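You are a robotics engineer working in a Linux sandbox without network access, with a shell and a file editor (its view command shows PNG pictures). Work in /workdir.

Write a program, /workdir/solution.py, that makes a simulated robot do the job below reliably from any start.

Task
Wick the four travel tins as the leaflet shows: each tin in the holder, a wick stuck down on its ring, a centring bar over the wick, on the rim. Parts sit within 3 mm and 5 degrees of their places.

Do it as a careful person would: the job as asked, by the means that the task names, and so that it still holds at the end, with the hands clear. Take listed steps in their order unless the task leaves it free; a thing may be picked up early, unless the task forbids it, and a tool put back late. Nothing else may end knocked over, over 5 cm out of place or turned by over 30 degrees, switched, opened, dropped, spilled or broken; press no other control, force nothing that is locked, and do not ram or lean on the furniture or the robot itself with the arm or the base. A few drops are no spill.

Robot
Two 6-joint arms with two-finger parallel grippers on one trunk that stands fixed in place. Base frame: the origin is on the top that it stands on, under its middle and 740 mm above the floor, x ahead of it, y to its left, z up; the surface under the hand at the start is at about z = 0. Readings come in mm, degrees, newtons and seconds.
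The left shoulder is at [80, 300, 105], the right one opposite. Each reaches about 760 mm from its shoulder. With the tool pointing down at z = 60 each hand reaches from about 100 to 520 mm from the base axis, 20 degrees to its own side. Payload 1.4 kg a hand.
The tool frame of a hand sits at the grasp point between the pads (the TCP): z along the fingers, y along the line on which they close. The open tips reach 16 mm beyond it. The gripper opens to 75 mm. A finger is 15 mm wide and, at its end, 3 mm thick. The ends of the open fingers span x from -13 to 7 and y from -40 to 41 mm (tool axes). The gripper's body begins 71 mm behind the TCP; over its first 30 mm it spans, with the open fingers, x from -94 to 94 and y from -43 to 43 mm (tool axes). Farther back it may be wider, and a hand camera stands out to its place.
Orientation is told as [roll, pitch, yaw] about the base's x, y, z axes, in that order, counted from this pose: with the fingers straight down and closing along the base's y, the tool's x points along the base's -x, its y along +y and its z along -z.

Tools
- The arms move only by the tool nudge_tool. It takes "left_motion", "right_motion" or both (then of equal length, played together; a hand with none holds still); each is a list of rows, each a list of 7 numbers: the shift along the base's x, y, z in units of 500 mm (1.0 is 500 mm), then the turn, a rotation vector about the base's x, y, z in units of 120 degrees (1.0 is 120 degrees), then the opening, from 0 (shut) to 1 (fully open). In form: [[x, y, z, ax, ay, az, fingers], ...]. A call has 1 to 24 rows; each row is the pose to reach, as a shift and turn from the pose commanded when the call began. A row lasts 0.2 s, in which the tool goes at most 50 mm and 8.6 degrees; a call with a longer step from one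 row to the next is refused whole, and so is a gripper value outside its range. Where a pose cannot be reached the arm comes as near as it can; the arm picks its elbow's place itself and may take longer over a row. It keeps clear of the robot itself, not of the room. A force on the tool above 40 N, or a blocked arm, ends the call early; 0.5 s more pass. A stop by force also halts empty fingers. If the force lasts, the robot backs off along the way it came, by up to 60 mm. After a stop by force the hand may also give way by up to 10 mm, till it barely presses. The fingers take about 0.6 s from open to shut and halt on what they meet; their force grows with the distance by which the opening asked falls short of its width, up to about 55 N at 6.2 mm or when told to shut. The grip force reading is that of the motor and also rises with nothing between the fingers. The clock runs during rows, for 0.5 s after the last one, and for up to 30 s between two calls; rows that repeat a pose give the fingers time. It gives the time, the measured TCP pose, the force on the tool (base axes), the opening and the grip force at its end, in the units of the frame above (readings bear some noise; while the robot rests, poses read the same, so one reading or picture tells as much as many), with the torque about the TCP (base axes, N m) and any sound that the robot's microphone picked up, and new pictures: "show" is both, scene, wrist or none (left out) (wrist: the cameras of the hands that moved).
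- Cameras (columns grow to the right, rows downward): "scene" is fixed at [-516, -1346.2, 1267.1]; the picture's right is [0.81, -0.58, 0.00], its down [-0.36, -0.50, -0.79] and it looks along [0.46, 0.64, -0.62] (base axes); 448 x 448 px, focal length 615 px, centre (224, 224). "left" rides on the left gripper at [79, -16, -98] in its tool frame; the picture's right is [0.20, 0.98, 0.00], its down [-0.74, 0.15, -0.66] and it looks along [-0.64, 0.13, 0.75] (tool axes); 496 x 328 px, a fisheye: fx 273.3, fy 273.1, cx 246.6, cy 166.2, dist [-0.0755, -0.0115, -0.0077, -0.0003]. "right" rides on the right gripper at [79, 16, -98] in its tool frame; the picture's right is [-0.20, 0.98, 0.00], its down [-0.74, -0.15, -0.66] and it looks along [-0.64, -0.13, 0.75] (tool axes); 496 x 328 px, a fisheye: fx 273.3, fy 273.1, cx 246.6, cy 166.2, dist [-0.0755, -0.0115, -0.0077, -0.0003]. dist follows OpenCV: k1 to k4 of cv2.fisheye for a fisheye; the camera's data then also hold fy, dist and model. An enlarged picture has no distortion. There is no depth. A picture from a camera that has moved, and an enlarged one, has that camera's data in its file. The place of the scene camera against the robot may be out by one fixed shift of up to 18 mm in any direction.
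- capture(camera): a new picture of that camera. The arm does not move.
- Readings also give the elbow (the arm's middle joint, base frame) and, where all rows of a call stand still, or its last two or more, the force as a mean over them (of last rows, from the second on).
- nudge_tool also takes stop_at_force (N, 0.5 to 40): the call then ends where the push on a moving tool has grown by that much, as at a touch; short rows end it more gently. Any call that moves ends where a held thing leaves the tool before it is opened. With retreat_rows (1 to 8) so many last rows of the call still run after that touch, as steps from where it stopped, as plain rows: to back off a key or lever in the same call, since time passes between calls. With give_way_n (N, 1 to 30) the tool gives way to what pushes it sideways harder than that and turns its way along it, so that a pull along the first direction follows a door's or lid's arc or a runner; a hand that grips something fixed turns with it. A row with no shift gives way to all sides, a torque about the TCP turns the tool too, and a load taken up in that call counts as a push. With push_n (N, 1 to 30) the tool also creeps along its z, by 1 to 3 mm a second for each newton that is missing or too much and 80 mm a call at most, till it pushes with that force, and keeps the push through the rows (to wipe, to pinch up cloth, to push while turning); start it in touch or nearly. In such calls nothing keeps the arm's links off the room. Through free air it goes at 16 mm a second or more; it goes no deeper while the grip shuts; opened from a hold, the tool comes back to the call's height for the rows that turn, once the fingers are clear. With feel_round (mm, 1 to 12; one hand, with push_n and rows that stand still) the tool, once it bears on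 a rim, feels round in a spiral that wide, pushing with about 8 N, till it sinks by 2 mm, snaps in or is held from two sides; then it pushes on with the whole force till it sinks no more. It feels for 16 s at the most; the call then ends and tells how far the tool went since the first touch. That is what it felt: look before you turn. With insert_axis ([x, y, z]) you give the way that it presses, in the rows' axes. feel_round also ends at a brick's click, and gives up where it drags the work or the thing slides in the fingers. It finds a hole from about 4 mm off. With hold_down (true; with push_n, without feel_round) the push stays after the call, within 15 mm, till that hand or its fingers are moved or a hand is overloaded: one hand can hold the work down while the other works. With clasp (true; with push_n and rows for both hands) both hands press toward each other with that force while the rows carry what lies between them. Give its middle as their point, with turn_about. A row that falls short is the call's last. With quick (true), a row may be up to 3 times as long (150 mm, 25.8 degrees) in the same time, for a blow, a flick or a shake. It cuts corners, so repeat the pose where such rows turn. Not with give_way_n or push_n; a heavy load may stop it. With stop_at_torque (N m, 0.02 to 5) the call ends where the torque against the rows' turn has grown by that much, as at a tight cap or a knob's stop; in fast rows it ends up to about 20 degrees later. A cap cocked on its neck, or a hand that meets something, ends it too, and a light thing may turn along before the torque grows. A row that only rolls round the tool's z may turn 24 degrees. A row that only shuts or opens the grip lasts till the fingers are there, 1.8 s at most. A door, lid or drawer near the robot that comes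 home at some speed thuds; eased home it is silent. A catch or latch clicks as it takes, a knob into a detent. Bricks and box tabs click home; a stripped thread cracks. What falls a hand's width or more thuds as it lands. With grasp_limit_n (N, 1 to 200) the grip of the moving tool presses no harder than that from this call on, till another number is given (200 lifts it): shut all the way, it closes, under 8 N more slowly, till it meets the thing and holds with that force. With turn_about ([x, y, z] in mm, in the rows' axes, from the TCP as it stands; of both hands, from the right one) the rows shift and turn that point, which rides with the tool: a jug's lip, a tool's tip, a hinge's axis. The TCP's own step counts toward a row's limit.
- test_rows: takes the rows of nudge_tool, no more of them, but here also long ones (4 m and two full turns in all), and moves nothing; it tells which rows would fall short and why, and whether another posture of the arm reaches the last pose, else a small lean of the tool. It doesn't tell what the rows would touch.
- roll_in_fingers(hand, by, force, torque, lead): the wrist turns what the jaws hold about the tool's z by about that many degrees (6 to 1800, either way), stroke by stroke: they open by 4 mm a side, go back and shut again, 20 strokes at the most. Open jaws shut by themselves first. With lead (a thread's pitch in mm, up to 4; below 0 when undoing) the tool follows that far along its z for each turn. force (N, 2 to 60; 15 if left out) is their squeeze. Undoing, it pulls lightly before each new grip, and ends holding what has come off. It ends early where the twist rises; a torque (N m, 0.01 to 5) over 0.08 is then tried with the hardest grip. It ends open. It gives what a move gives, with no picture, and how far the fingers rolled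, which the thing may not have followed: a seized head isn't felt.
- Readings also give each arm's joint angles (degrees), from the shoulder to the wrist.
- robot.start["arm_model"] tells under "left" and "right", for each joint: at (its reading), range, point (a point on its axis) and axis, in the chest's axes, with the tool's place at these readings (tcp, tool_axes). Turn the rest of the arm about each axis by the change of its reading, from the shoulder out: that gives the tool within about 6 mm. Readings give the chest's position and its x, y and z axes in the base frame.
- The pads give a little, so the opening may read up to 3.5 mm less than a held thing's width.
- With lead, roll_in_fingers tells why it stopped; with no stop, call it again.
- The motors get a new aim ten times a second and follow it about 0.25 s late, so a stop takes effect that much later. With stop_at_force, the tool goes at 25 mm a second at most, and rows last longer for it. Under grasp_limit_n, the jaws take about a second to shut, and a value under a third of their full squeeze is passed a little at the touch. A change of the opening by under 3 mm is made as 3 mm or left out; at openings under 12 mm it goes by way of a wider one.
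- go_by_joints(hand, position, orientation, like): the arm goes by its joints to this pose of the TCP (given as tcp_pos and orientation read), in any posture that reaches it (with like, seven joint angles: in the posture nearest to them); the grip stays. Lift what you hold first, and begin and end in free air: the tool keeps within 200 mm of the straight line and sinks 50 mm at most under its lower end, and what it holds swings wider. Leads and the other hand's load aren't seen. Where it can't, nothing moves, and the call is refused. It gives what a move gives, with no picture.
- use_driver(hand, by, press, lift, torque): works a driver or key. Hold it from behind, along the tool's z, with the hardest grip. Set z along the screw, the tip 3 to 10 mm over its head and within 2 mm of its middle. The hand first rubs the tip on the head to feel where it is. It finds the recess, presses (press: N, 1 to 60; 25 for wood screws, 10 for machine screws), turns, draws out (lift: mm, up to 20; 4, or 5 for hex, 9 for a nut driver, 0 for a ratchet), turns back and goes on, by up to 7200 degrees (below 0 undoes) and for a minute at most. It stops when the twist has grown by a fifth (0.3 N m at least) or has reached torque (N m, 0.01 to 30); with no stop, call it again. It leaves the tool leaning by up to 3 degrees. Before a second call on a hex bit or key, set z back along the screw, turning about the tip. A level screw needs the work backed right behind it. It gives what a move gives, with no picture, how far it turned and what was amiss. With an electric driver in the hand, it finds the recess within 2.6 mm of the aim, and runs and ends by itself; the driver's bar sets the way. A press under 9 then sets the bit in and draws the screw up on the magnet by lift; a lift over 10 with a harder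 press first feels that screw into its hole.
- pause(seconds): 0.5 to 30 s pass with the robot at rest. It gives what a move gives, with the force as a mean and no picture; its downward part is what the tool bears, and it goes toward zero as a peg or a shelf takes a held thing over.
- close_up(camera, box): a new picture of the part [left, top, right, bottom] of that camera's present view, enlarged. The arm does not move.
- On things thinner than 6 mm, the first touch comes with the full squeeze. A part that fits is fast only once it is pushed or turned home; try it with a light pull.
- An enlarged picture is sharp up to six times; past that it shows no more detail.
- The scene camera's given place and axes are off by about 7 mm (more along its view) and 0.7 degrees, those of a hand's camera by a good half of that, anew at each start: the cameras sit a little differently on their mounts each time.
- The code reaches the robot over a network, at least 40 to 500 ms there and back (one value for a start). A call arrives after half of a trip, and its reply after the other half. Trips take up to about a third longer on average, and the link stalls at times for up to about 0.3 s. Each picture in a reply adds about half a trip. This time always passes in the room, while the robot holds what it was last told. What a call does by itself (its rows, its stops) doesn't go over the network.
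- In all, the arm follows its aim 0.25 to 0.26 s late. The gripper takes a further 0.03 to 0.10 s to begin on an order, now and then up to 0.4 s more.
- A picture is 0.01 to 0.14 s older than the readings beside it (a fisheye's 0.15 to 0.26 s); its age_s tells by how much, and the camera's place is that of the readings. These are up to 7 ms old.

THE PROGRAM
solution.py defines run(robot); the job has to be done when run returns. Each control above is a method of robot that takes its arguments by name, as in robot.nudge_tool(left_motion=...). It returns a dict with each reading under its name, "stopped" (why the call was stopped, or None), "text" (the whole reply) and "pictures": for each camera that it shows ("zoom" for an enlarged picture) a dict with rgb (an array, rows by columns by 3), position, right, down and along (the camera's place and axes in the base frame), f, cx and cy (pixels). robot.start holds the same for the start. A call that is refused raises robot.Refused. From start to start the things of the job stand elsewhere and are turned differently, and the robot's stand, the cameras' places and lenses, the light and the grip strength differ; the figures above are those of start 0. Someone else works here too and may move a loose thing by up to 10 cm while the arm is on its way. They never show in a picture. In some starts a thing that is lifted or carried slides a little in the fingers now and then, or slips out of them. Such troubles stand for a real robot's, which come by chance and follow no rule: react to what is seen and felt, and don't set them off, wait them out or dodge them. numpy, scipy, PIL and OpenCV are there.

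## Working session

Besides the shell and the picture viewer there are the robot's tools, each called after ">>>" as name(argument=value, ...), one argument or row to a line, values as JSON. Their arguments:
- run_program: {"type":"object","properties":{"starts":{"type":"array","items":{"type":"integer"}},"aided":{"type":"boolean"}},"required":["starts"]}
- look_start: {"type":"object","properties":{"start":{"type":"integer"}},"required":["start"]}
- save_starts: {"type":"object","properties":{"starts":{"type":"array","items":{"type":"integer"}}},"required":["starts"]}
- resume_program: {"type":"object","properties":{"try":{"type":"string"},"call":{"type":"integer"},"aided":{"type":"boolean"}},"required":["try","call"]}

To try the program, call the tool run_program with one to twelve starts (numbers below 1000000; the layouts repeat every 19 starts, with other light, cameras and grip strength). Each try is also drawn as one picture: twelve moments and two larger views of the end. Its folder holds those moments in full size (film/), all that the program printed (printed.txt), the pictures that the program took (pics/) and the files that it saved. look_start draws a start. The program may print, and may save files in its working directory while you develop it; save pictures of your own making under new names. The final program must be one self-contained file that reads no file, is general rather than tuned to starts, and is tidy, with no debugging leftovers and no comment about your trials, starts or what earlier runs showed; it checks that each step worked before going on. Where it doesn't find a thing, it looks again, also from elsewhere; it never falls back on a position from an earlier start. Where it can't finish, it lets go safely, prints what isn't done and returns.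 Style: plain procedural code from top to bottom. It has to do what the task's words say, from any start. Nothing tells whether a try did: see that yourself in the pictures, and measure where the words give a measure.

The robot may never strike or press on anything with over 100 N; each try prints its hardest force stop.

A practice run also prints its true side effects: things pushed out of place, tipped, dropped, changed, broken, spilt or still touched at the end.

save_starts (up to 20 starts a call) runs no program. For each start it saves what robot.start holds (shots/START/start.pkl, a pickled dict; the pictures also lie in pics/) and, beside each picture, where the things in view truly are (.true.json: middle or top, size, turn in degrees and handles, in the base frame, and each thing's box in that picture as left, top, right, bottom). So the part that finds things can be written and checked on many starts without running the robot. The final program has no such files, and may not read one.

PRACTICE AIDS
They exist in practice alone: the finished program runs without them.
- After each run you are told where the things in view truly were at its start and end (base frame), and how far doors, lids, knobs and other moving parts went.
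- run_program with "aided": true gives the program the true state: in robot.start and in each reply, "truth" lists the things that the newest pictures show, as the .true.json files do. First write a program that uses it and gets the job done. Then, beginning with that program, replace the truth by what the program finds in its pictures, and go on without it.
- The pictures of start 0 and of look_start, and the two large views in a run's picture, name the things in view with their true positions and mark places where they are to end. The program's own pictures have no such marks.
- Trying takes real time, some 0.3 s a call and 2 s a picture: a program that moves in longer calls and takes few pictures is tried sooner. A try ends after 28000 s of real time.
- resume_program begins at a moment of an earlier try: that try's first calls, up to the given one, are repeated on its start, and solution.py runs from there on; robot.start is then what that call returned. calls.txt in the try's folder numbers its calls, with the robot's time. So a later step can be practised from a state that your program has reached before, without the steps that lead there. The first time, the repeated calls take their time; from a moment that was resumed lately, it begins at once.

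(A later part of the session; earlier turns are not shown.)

```bash
cd /workdir/dev; ls; ls ../runs | tail -20; wc -l p*.py
```

```text
Tscene4.npy
an.py
an2.py
an3.py
an4.py
audit.py
build.sh
build_audit.sh
build_cyc.sh
build_final.sh
build_hook.sh
c1.py
c10.py
c11.py
c12.py
c13.py
c14.py
c15.py
c16.py
c17.py
c18.py
c19.py
c2.py
c20.py
c21.py
c22.py
c23.py
c24.py
c25.py
c3.py
c4.py
c5.py
c6.py
c7.py
c8.py
c9.py
cal.pkl
chk159.png
chk_027_start154.png
chk_027_start159.png
comp_10_left.npy
comp_10_right.npy
comp_1_left.npy
comp_1_right.npy
comp_4_left.npy
comp_4_right.npy
cyc.py
dbg.py
e1.py
e2.py
e3.py
ed.py
explib.py
f1.py
f10.py
f11.py
f12.py
f13.py
f2.py
f3.py
f4.py
f5.py
f6.py
f7.py
f8.py
f9.py
g0.py
g1.py
g2.py
geo.py
hook.py
hook_data.py
hook_knock.py
kin.py
kinpart.py
m.png
m1.py
m2.py
m3.py
m4.py
m5.py
m6.py
m7.py
m8.py
m9.py
mont.py
off.py
old
p1_base.py
p2_edges.py
p3_find.py
p4_measure.py
p4_tumbled.py
p5_plan.py
p6_steps.py
r1.py
r2.py
rec.sh
show.py
su.py
sub.py
tr.py
truth.py
unused.py
v1
v2
v3
v4
v5
v6
v7
v8pre
var1.py
var2.py
var3.py
var4.py
var5.py
var6.py
var7.py
var8.py
w1.py
w2.py
x0.py
x1.py
x2.py
049_start171
049_start173
050_start160
050_start163
050_start164
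050_start167
050_start171
050_start173
050_start176
050_start177
050_start178
050_start179
051_start160
051_start163
051_start164
051_start167
051_start171
051_start173
051_start177
051_start180
   422 p1_base.py
   219 p2_edges.py
   116 p3_find.py
   121 p4_measure.py
   214 p4_tumbled.py
   321 p5_plan.py
   622 p6_steps.py
  2035 total
```

```bash
cd /workdir/dev; cat p6_steps.py
```

```text
# ---------------------------------------------------------------- looking over the table

# Poses about an arm's base: distance, angle towards the other arm, height, turn of the tool and its tilt.
OUTLOOKS = [(230, -45, 170, 85, 0), (200, -70, 170, 0, 2), (200, -35, 170, 0, 2), (200, 0, 170, 0, 2), (200, 30, 170, 0, 2),
            (210, 55, 170, 15, 2), (230, 45, 170, -85, 0), *((330, angle, 210, 0, 18) for angle in (60, 35, 10, -15, -40, -65))]
DRAWN_BACK, PARKED = (240, -20, 180, 0, 5), (240, -60, 180, 0, 5)
MOST_FAILURES = 10
LIGHT_SQUEEZE = 8


def about_base(hand, distance, angle, height, turned, tilt):
    side = 1 if hand == "right" else -1
    return tool_pose(base_of(hand) + turn([0, 0, side * angle]) @ [distance, 0, height], side * (angle + turned), tilt)


def park(hand):
    if not ARMS[hand]["parked"]:
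        travel(hand, about_base(hand, *PARKED))
        ARMS[hand]["parked"] = True


def survey():
    """Look over the whole table with both hands, learn the arms' errors from the holder, and find the parts."""
    views = {hand: [] for hand in HANDS}
    for hand in HANDS:
        move(hand, about_base(hand, *DRAWN_BACK))
    for hand in HANDS:
        set_fingers(hand, 75)
        for outlook in [*OUTLOOKS, PARKED]:
            swing(hand, posture(hand, about_base(hand, *outlook))[0][0])
            if outlook != PARKED:
                views[hand].append(look(hand))
        ARMS[hand]["parked"] = True
        find_fingertips(hand, views[hand])
        calibrate(hand)
        learn_table_colour(hand, views[hand])
    every = views["left"] + views["right"]
    for view in every:
        update_camera(view)
    holders = spot_holder(every)
    if not holders:
        raise Setback("the holder was not found")
    WORLD["holder"] = holders[0][1] @ frame(rotation=turn([0, 0, -90]))
    points = apply(WORLD["holder"], np.vstack([edge[0] for edge in holder_edges()]))

    def shown(view):
        places = project(view, points)
        visible = in_picture(view, places) & (sample(colour_classes(view)[..., SEEN], places) > 0)
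        return (visible * 300 / np.linalg.norm(points - view["camera"][:3, 3], axis=1)).sum()

    for view in sorted(every, key=shown, reverse=True):
        if shown(view) > 30:
            sight_holder(view)
    if not all(ARMS[hand]["views"] for hand in HANDS):
        raise Setback("the holder's edges were not made out")
    for view in every:
        update_camera(view)
    plates = spot_plate(every)
    if not plates:
        raise Setback("the wicks' plate was not found")
    WORLD["plate"] = plates[0][1]
    for kind in KINDS:
        take_stock(kind, every)
    map_clutter(every)


def ground(places):
    """The height of what a loose thing stands on at each place."""
    blocks = np.array(blocks_of([]))
    return np.maximum(0, np.where(distances(places * [1, 1, 0], blocks) <= 0, blocks[:, -1], 0).max(-1))


def loose(kind):
    return [thing for thing in WORLD["things"] if thing["kind"] == kind and thing["pocket"] is None]


def new_thing(kind, pose):
    level = ground(pose[:3, 3])
    return {"kind": kind, "pose": upright(pose, level), "level": level, "pocket": None,
            "astray": False, "fallen": False, "stuck": False, "failures": 0, "mendings": 0}


def in_stock(kind):
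    return sum(thing["kind"] == kind for thing in WORLD["things"])


def take_stock(kind, views):
    """Note the upright things of a kind that the views show and that are not yet known."""
    for _, pose in KINDS[kind]["spot"](views):
        if in_stock(kind) < 4 and all(np.linalg.norm((thing["pose"] - pose)[:2, 3]) > 30 for thing in others() if thing["kind"] == kind):
            WORLD["things"].append(new_thing(kind, pose))


def look_from(hand, outlooks, body=None):
    """Pictures from these poses, enlarged ones if a body of points is given."""
    park(HANDS[hand == "left"])
    set_fingers(hand, 75)
    views = []
    for outlook in outlooks:
        try:
            travel(hand, outlook)
        except Setback as setback:
            print(f"Leaving out a view: {setback}.")
            continue
        views.append(look(hand) if body is None else look_closer(hand, body))
    if len(views) < 2:
        raise Setback("a place cannot be seen from enough sides")
    return views


def examine(thing, guess):
    """Look closely from all sides for a thing that seems to lie so. Notes it and tells so, if it is there."""
    kind = thing["kind"]
    middle = apply(guess, middle_of(kind))
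    views = look_from(*outlooks_round(middle), middle + cylinder(50, -20, 20))
    pose, score = find_lying(views, kind, middle, 30)
    if kind == "tin":
        pose = max(pose, pose @ frame([0, 0, TIN_HEIGHT], turn([180, 0, 0])), key=lambda pose: openness(views, pose))
    lean, pitch = np.degrees([np.arccos(min(pose[2, 2], 1)), np.arcsin(abs(pose[2, 0]))])
    note("examined", kind, score, pose[:3, 3], lean, pitch, dict(kind=kind, pose=pose, count=len(views)))
    if score < 50:
        return False
    thing.update(pose=pose, stuck=False, fallen=lean > 18 or (pitch if kind == "bar" else lean) > 6)
    if not thing["fallen"]:
        floor = ground(pose[:3, 3])
        thing["level"] = floor if abs(pose[2, 3] - floor) < 5 else pose[2, 3]
        for index in waiting(kind):
            miss = apply(inverse(seat(kind, index)), pose[:3, 3])
            if np.hypot(*miss[:2]) < (23 if kind == "wick" else 5) and abs(miss[2]) < 5:
                thing.update(pocket=index, level=KINDS[kind]["seat"], off=np.inf)
        thing["pose"] = upright(pose, thing["level"])
    WORLD["things"].append(thing)
    return True


def search_table(kind):
    """Look all over the table for the missing things of a kind."""
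    views = [view for hand in HANDS for view in look_from(hand, [about_base(hand, *outlook) for outlook in OUTLOOKS])]
    take_stock(kind, views)
    if in_stock(kind) < 4:
        sightings = []
        for place in np.array(list(product((130, 390), range(-650, 651, 260), [0]))):
            nearest = sorted(views, key=lambda view: np.linalg.norm(on_level(view, [view["cx"], 0.6 * view["cy"]], 0) - place))
            sightings.append(find_lying(nearest[:4], kind, place, 150))
        for pose, score in sorted(sightings, key=lambda sighting: -sighting[1])[:3]:
            if in_stock(kind) < 4 and score > 20:
                examine(new_thing(kind, pose), pose)


# ---------------------------------------------------------------- taking and putting down

def size_up(hand, thing):
    """Measure a thing that stands in front of the hand, and learn from its height. Tells whether it is there."""
    guess = upright(thing["pose"], thing["level"])
    for _ in range(2):
        view = look_closer(hand, np.vstack(bodies_of(dict(thing, pose=guess))), 16)
        pose, share = measure(view, thing["kind"], guess, (5, 5, 3.5, 0.6, 0.6, 6))
        note("size_up", share, difference(pose, guess))
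        if share < 0.55:
            return False
        if np.linalg.norm(pose[:3, 3] - guess[:3, 3]) < 7:
            break
        middle = np.vstack(bodies_of(dict(thing, pose=pose))).mean(0)
        levelled = seen_at(view["camera"][:3, 3], middle[None], middle[2] - pose[2, 3] + thing["level"])[0]
        guess = upright(shifted(pose, levelled - middle), thing["level"])
    seen = inverse(view["camera"]) @ pose
    learn_from(view, np.array([0, 0, guess[2, 3] - pose[2, 3], 0, 0, 0]), np.diag([1e5, 1e5, 3, 1e5, 1e5, 1e5]))
    thing["pose"] = view["camera"] @ seen
    return True


def close_on(hand, thing, squeeze=30):
    """Shut the fingers on a thing, which they draw to their middle."""
    set_fingers(hand, 0, grasp_limit_n=squeeze)
    if not grips(hand, thing):
        raise Setback(f"the fingers missed the {thing['kind']}")
    grip = inverse(true_pose(hand)) @ thing["pose"]
    thing["grip"] = grip if thing["fallen"] else nudged(grip, np.array([0, -grip[1, 3], 0, -np.degrees(grip[1, 2]), 0, 0]))
    thing.update(pocket=None, stuck=False)
    ARMS[hand]["held"] = thing


def approach(hand, opening, tool):
    """Bring the open hand near to a pose for taking a thing, with the other hand out of the way."""
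    park(HANDS[hand == "left"])
    set_fingers(hand, opening)
    travel(hand, backed_off(tool))


def take(hand, thing, turned, tilt):
    """Bring the fingers round a thing, measuring it on the way, and shut them."""
    kind = thing["kind"]
    ARMS[hand]["tried"][kind].append(grip_pose(kind, thing["pose"], turned, tilt))
    approach(hand, KINDS[kind]["opening"], ARMS[hand]["tried"][kind][-1])
    there = size_up(hand, thing)
    for _ in range(2):
        goal = grip_pose(kind, thing["pose"], turned, tilt)
        if not there or posture(hand, np.array([goal, backed_off(goal, 40)]))[1].min() < 0:
            break
        settle(hand, backed_off(goal, 40), 3)
        move(hand, goal, stop_at_force=14)
        there = size_up(hand, thing)
        goal = grip_pose(kind, thing["pose"], turned, tilt)
        if there and np.linalg.norm(goal[:3, 3] - true_pose(hand)[:3, 3]) < 9:
            settle(hand, goal, 1.5)
            close_on(hand, thing)
            return
        move(hand, backed_off(true_pose(hand), 45))
    raise Setback(f"the {kind} is not where it was")


def lift(hand):
    tool = true_pose(hand)
    follow(hand, [reading_for(hand, pose) for pose in (shifted(tool, [0, 0, 10]), backed_off(tool, 30), backed_off(tool))])


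def measure_held(view, thing):
    """Find how the thing sits in the fingers by now."""
    tool = view["camera"] @ inverse(ARMS[view["hand"]]["mount"])
    for sizes in ((1.5, 0.7, 2, 0.8, 1, 6), (5, 1, 6, 2, 10, 14)):
        pose, share = measure(view, thing["kind"], tool @ thing["grip"], sizes, pivot=tool)
        note("held", share, difference(inverse(tool) @ pose, thing["grip"]))
        if share > 0.55:
            thing["pose"], thing["grip"] = pose, inverse(tool) @ pose
            return
    raise Setback(f"the {thing['kind']} is not seen in the fingers as it was taken")


def measure_tin(view, index, bodies):
    """The pose of the tin in a pocket, lined up with the holder, or None if it is not there."""
    guess = seat("tin", index)
    pose, share = measure(view, "tin", guess, (2.5, 2.5, 1.5, 0.5, 0.5, 0.1), bodies)
    note("tin", share, difference(pose, guess))
    return frame(pose[:3, 3], guess[:3, :3]) if share > 0.45 else None


def aim(hand, place, index, gap):
    """Bring the held thing to a gap above its place, as the hand's camera shows both. Gives the place as seen."""
    thing = ARMS[hand]["held"]
    kind = thing["kind"]
    for _ in range(3):
        points = np.vstack(bodies_of(thing))
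        if index is not None and kind == "tin":
            holder = sight_holder(look(hand))
            note("holder", None if holder is None else difference(holder, WORLD["holder"]))
            place = place if holder is None else frame(seat(kind, index, holder)[:3, 3], place[:3, :3])
        elif index is not None:
            points = np.vstack([points, *bodies_of(in_pocket(index)["tin"])])
        view = look_closer(hand, points)
        measure_held(view, thing)
        if index is not None and kind != "tin":
            tin = measure_tin(view, index, bodies_of(thing))
            if tin is not None:
                place = frame(apply(tin, [0, 0, KINDS[kind]["seat"] - POCKET_FLOOR]), place[:3, :3])
            elif gap == KINDS[kind]["gaps"][0]:
                in_pocket(index)["tin"].update(pocket=None, astray=True)
                raise Setback(f"no tin is seen under the {kind}")
        if KINDS[kind]["period"] < 180:
            place = upright(frame(place[:3, 3], thing["pose"][:3, :3]), place[2, 3])
        goal = shifted(place, [0, 0, gap]) @ inverse(thing["grip"])
        miss = difference(shifted(place, [0, 0, gap]), thing["pose"])
        note("aim", gap, miss, dict(kind=kind, pose=thing["pose"], place=place, camera=view["camera"]))
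        settle(hand, goal, 2)
        if np.linalg.norm(miss) < 6:
            break
    return place


def lower(hand, place, gaps, force):
    """Ease the held thing down through these gaps, then on till it bears. Gives how far above the place it ends."""
    thing = ARMS[hand]["held"]
    for gap in gaps:
        move(hand, shifted(place, [0, 0, gap]) @ inverse(thing["grip"]))
    note("crept", difference(thing["pose"], place))
    for beyond in (4, 6, 8):
        reply = move(hand, shifted(place, [0, 0, -beyond]) @ inverse(thing["grip"]), stop_at_force=force)
        height = thing["pose"][2, 3] - place[2, 3]
        note("lower", bool(reply["stopped"]), difference(thing["pose"], place), reply[hand + "_wrist_force"])
        if reply["stopped"] and (height < 3.5 or beyond > 4):
            break
    return height


def let_go(hand):
    thing, ARMS[hand]["held"] = ARMS[hand]["held"], None
    set_fingers(hand, KINDS[thing["kind"]]["opening"])
    move(hand, backed_off(true_pose(hand)))


def stick_down(hand):
    """Press the held wick's tab on with a light grip and let it go. Tells whether the force showed that it bore."""
    def downwards(*depths):
        return [shifted(read_pose(hand), [0, 0, -depth]) for depth in depths]

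    for _ in range(3):
        force = play(hand, downwards(1, 2, 3, 4, 5, 5), grasp_limit_n=LIGHT_SQUEEZE)[hand + "_wrist_force"][2]
        note("stick", force)
        if force > 7:
            break
    # The fingers open while they still press, for a tab peels off if its wick is held while the arm eases.
    ARMS[hand].update(held=None, opening=KINDS["wick"]["opening"] / 75)
    play(hand, downwards(2, 3.5, 4.5, 5, 5, 5, 5, 5, 5), shut_rows=5)
    move(hand, backed_off(true_pose(hand)))
    return force > 5


def note_seated(thing, pose, place, index):
    """Note a thing at this pose in a pocket, and what share of the tolerance it is off its place."""
    miss = apply(inverse(place), pose[:3, 3])
    lean = np.degrees(np.arccos(min(1, pose[:3, 2] @ place[:3, 2])))
    twist = wrap(bearing(pose[:, 0]) - bearing(place[:, 0]), 180) if thing["kind"] == "bar" else 0
    off = max(np.hypot(*miss[:2]) / 3, abs(miss[2]) / 5, lean / 5, abs(twist) / 5)
    note("sits", 1.0, miss, lean, twist, thing["kind"], dict(kind=thing["kind"], pose=pose, place=place, camera=true_pose(WORLD["hand"]) @ ARMS[WORLD["hand"]]["mount"]))
    thing.update(pose=pose, place=place, off=off, pocket=index, level=KINDS[thing["kind"]]["seat"])


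def inspect(hand, thing, index):
    """Look whether a thing is in a pocket in front of the hand. If so, note it there."""
    kind = thing["kind"]
    place = seat(kind, index)
    if kind == "tin":
        holder = sight_holder(look(hand))
        place = place if holder is None else seat(kind, index, holder)
    near = np.linalg.norm(thing["pose"][:3, 3] - place[:3, 3]) < 8
    thing["pose"] = upright(thing["pose"] if near else place, place[2, 3])
    view = look_closer(hand, np.vstack([*bodies_of(thing), apply(seat("tin", index), KINDS["tin"]["bodies"][0])]))
    if kind != "tin":
        tin = measure_tin(view, index, bodies_of(thing))
        place = place if tin is None else shifted(tin, [0, 0, KINDS[kind]["seat"] - POCKET_FLOOR])
    for doubt, angle in [(2, 0), (4, 0), *((2, angle) for angle in range(20, KINDS[kind]["period"], 20))]:
        guess = upright(thing["pose"], place[2, 3]) @ frame(rotation=turn([0, 0, angle]))
        pose, share = measure(view, kind, guess, (doubt, doubt, 1.5 if kind == "tin" else 0.3, 2, 2, 6))
        note("share", kind, share)
        if share > 0.55:
            note_seated(thing, pose, place, index)
            if kind == "bar" and not is_threaded(view, pose):
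                in_pocket(index)["wick"].update(pocket=None, astray=True)
            return True
    thing["pocket"] = None
    return False


def inspect_under_bar(hand, wick, index):
    """Measure a pocket's bar, and from its hole on the wick that passes through it."""
    bar = in_pocket(index)["bar"]
    bar["astray"] = not inspect(hand, bar, index)
    if bar["astray"] or wick["astray"]:
        raise Setback("a wick and its bar are not seen in their place")
    guess = upright(frame(bar["pose"][:3, 3], wick["pose"][:3, :3]), bar["place"][2, 3] + KINDS["wick"]["seat"] - KINDS["bar"]["seat"])
    view = look_closer(hand, np.vstack(bodies_of(dict(wick, pose=guess))))
    pose, share = measure(view, "wick", guess, (0.5, 0.5, 0.3, 1.3, 1.3, 0.1), pivot=frame(apply(bar["pose"], [0, 0, 0.7 * BAR_HEIGHT])))
    note("share", "under", share)
    note_seated(wick, pose if share > 0.4 else guess, frame([*bar["place"][:2, 3], guess[2, 3]], guess[:3, :3]), index)


def bring_over(hand, index):
    """Carry the held thing to its pocket, and line it up high above its place."""
    thing = ARMS[hand]["held"]
    high = KINDS[thing["kind"]]["gaps"][0]
    place = best_putting(hand, seat(thing["kind"], index), index, high)
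    travel(hand, shifted(place, [0, 0, high]) @ inverse(thing["grip"]))
    return aim(hand, place, index, high)


def put_in(hand, place, index):
    """Put the held thing in its place in a pocket, from above it."""
    thing = ARMS[hand]["held"]
    kind = thing["kind"]
    _, low, entry = KINDS[kind]["gaps"]
    if kind == "bar":
        in_pocket(index)["wick"].update(stuck=False, mendings=0)
    for _ in range(4):
        move(hand, shifted(place, [0, 0, low]) @ inverse(thing["grip"]), stop_at_force=8)
        place = aim(hand, place, index, low)
        if lower(hand, place, range(low - 2, entry - 1, -2), 8) < 4 or kind == "wick":
            if kind == "wick":
                thing["stuck"] = stick_down(hand)
            else:
                let_go(hand)
            if not inspect(hand, thing, index):
                raise Setback(f"the {kind} is not seen in its place")
            return
    if kind == "bar":
        in_pocket(index)["wick"]["astray"] = True
    raise Setback(f"the {kind} does not go into its place")


def put_down(hand, pose):
    """Set the held thing down at a pose outside the pockets."""
    thing = ARMS[hand]["held"]
    place = best_putting(hand, pose, None, 50)
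    travel(hand, shifted(place, [0, 0, 50]) @ inverse(thing["grip"]))
    lower(hand, aim(hand, place, None, 12), [], 5)
    thing["level"] = pose[2, 3]
    let_go(hand)


def transfer(hand, thing, turned, tilt, pose, index):
    """Take a thing and put it in a pocket, or without one at a pose on the table."""
    inside = thing["pocket"] is not None
    thing["astray"] = True
    take(hand, thing, turned, tilt)
    if not inside:
        lift(hand)
    if index is None:
        put_down(hand, pose)
    else:
        put_in(hand, best_putting(hand, pose, index, 0) if inside else bring_over(hand, index), index)
    thing["astray"] = False


def take_above_bar(hand, wick, turned, tilt, rise, squeeze):
    """Shut the fingers on a wick that passes through a bar, by some rise above their lowest place on it."""
    index = wick["pocket"]

    def goal():
        return shifted(grip_pose("wick", wick["pose"], turned, tilt), [*(0.8 * WICK_LENGTH + rise) * wick["pose"][:2, 2], rise])

    settle(hand, backed_off(goal(), 30), 3)
    move(hand, goal(), stop_at_force=14)
    inspect_under_bar(hand, wick, index)
    settle(hand, goal(), 1)
    close_on(hand, wick, squeeze)
    wick["pocket"] = index


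def press_home(hand, wick, turned, tilt, index):
    """Press a wick down under its bar, having first shifted it to the ring's middle if it stands off."""
    ARMS[hand]["tried"]["wick"].append(grip_pose("wick", wick["pose"], turned, tilt))
    approach(hand, KINDS["wick"]["opening"], ARMS[hand]["tried"]["wick"][-1])
    inspect_under_bar(hand, wick, index)
    for _ in range(2):
        if is_off(wick):
            note("SHIFT")
            take_above_bar(hand, wick, turned, tilt, 0, 30)
            lower(hand, wick["place"], (4, 4, 2), 5)
            let_go(hand)
            inspect_under_bar(hand, wick, index)
    take_above_bar(hand, wick, turned, tilt, 16, LIGHT_SQUEEZE)
    wick["stuck"] = stick_down(hand)
    inspect_under_bar(hand, wick, index)


def set_down(hand):
    """Let the held thing go on bare table, a wick from just above it so that it does not stick."""
    tool = best_release(hand)
    note("release", tool[:3, 3], (tool @ ARMS[hand]["held"]["grip"])[:3, 2].round(2).tolist(), tool[2, :3].round(2).tolist())
    travel(hand, shifted(tool, [0, 0, 50]))
    settle(hand, shifted(tool, [0, 0, 14]), 2)
    move(hand, shifted(tool, [0, 0, 7 if ARMS[hand]["held"]["kind"] == "wick" else 1]), stop_at_force=6)
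    let_go(hand)


def stand_up(thing, hand, opening, tool):
    """Take a fallen thing and set it down nearer to upright."""
    kind = thing["kind"]
    thing["astray"] = True
    ARMS[hand]["tried"][kind].append(tool)
    approach(hand, opening, tool)
    settle(hand, backed_off(tool, 40), 3)
    shift = level_shift(look_closer(hand, np.vstack(bodies_of(thing)), 16), thing)
    thing["pose"], tool = shifted(thing["pose"], shift), shifted(tool, shift)
    settle(hand, backed_off(tool, 25), 1.5)
    if not move(hand, shifted(tool, [0, 0, -1]), stop_at_force=10)["stopped"]:
        settle(hand, shifted(tool, [0, 0, -1]), 2)
    note("reached", difference(true_pose(hand), tool))
    if np.linalg.norm((true_pose(hand) - tool)[:3, 3]) > 8:
        move(hand, backed_off(true_pose(hand), 40))
        raise Setback(f"the fingers do not get round the {kind}")
    close_on(hand, thing)
    outward = unit(apply(tool, [0, 0, 10]) - apply(thing["pose"], middle_of(kind))) * (thing["pose"][2, 2] > 0.3)
    for step in (15 * unit(outward + [0, 0, 1.5]), [0, 0, 45]):
        move(hand, shifted(true_pose(hand), step), 15)
    set_down(hand)


# ---------------------------------------------------------------- the job

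def free_hands():
    """Set down what is held, and draw the fingers back from the work."""
    for hand in HANDS:
        thing = ARMS[hand]["held"]
        if thing and bar_over(thing["kind"], thing["pose"]):
            let_go(hand)
        elif thing:
            kind = thing["kind"]
            rise = KINDS[kind]["seat"] + KINDS[kind]["gaps"][0] - thing["pose"][2, 3]
            move(hand, shifted(true_pose(hand), [0, 0, max(rise, 0)]))
            set_down(hand)
        elif ARMS[hand]["opening"] == 0:
            set_fingers(hand, min(75, WORLD["now"][hand + "_opening"] + 30))
            move(hand, backed_off(true_pose(hand), 30))


def waiting(kind):
    """The pockets whose turn it is for this kind of thing."""
    before = list(KINDS)[:list(KINDS).index(kind)]
    return [index for index in range(4) if kind not in in_pocket(index) and all(each in in_pocket(index) for each in before)]


def find_again(thing):
    """Look for a thing that went astray or may have been hit, first in a pocket that it was over, then round about."""
    kind, place = thing["kind"], thing["pose"][:3, 3]
    thing.update(pocket=None, astray=False, fallen=False, failures=thing["failures"] + 1)
    WORLD["things"] = others(thing)
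    for index in (index for index in waiting(kind) if np.linalg.norm((pocket(index) - place)[:2]) < 45):
        if plan := plan_mending(dict(thing, pose=seat(kind, index), pocket=index)):
            hand, _, turned, tilt, pose, _ = plan
            approach(hand, KINDS[kind]["opening"], grip_pose(kind, pose, turned, tilt))
            if inspect(hand, thing, index) and thing["off"] < 2:
                WORLD["things"].append(thing)
                return
    thing["pocket"] = None
    examine(thing, find_lying(look_from(*outlooks_round(place)), kind, place, 150)[0])


def is_off(thing):
    """Whether a thing in a pocket is far enough off its place to be worth taking again."""
    return thing["off"] > (0.6 if thing["kind"] != "tin" and thing["mendings"] < 2 else 0.8)


def needs_mending(thing):
    return thing["pocket"] is not None and thing["mendings"] < 4 and (is_off(thing) or (thing["kind"] == "wick" and not thing["stuck"]))


def next_mending(things):
    for thing in filter(needs_mending, things):
        thing["mendings"] += 1
        if plan := plan_mending(thing):
            return plan
    return None


def next_plan(kind):
    if plan := next_mending(thing for thing in WORLD["things"] if thing["kind"] == kind and not bar_over(kind, thing["pose"])):
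        return plan
    things = [thing for thing in loose(kind) if not thing["fallen"] and thing["failures"] < MOST_FAILURES]
    return plan_transfer(kind, things, waiting(kind)) if waiting(kind) and things else None


def next_step(searches):
    """Do what comes next in the leaflet's order, or look for its parts. Tells whether there was anything to do."""
    free_hands()
    for things in map(in_pocket, range(4)):
        if "bar" in things and "wick" not in things and (plan := plan_mending(things["bar"])):
            things["bar"]["astray"] = True
            take(*plan[:4])
            return True
    for thing in sorted(WORLD["things"], key=lambda thing: thing["pocket"] is None):
        if thing["astray"]:
            find_again(thing)
    for kind in KINDS:
        for thing in (thing for thing in loose(kind) if thing["fallen"] and thing["failures"] < MOST_FAILURES):
            plan = plan_righting(thing)
            note("RIGHT", kind, plan and (*plan[:2], plan[2][:3, 3], plan[2][2, :3].round(2).tolist(), apply(inverse(thing["pose"]) @ plan[2], [0, 0, 10])))
            if plan:
                stand_up(thing, *plan)
                return True
        plan = next_plan(kind)
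        if plan:
            note("PLAN", kind, plan[0], plan[1]["pose"][:2, 3], *plan[2:4], plan[4][:2, 3], plan[5])
            transfer(*plan)
            return True
        if waiting(kind) and in_stock(kind) < 4 and searches[kind] < 2:
            searches[kind] += 1
            search_table(kind)
            return True
    # Threading a bar can rock a tab loose, so at last each wick is pressed home once more.
    if plan := next_mending(thing for thing in WORLD["things"] if thing["kind"] == "wick" and bar_over("wick", thing["pose"])):
        note("PLAN", "press", plan[0], plan[1]["pose"][:2, 3], *plan[2:4], plan[4][:2, 3], plan[5])
        press_home(*plan[:4], plan[5])
    return bool(plan)


def withdraw():
    """Let go of whatever is held, and take the hands away."""
    for _ in range(3):
        try:
            free_hands()
            for hand in HANDS:
                park(hand)
            return
        except Setback as setback:
            print(f"Trying again: {setback}.")


def report():
    faults = []
    for index in range(4):
        things = in_pocket(index)
        faults += [f"pocket {index + 1} has no {kind}" for kind in KINDS if kind not in things]
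        faults += [f"the {kind} in pocket {index + 1} may be off its place" for kind in things if things[kind]["off"] > 1]
        if "wick" in things and not things["wick"]["stuck"]:
            faults.append(f"the wick in pocket {index + 1} may not be stuck down")
    print("Not done: " + "; ".join(faults) + "." if faults else "All four tins are wicked.")


def run(robot):
    WORLD.update(robot=robot, now=robot.start, things=[], plate=frame([0, 0, -1000]))
    for hand in HANDS:
        set_up_arm(hand)
    for _ in range(3):
        try:
            survey()
            break
        except Setback as setback:
            print(f"Trying again: {setback}.")
    else:
        print("Not done: the work place was not made out, and nothing was moved.")
        return
    note("STOCK", [len(loose(kind)) for kind in KINDS])
    searches = dict.fromkeys(KINDS, 0)
    for _ in range(70):
        try:
            if not next_step(searches):
                break
        except Setback as setback:
            print(f"Trying again: {setback}.")
    withdraw()
    report()
```

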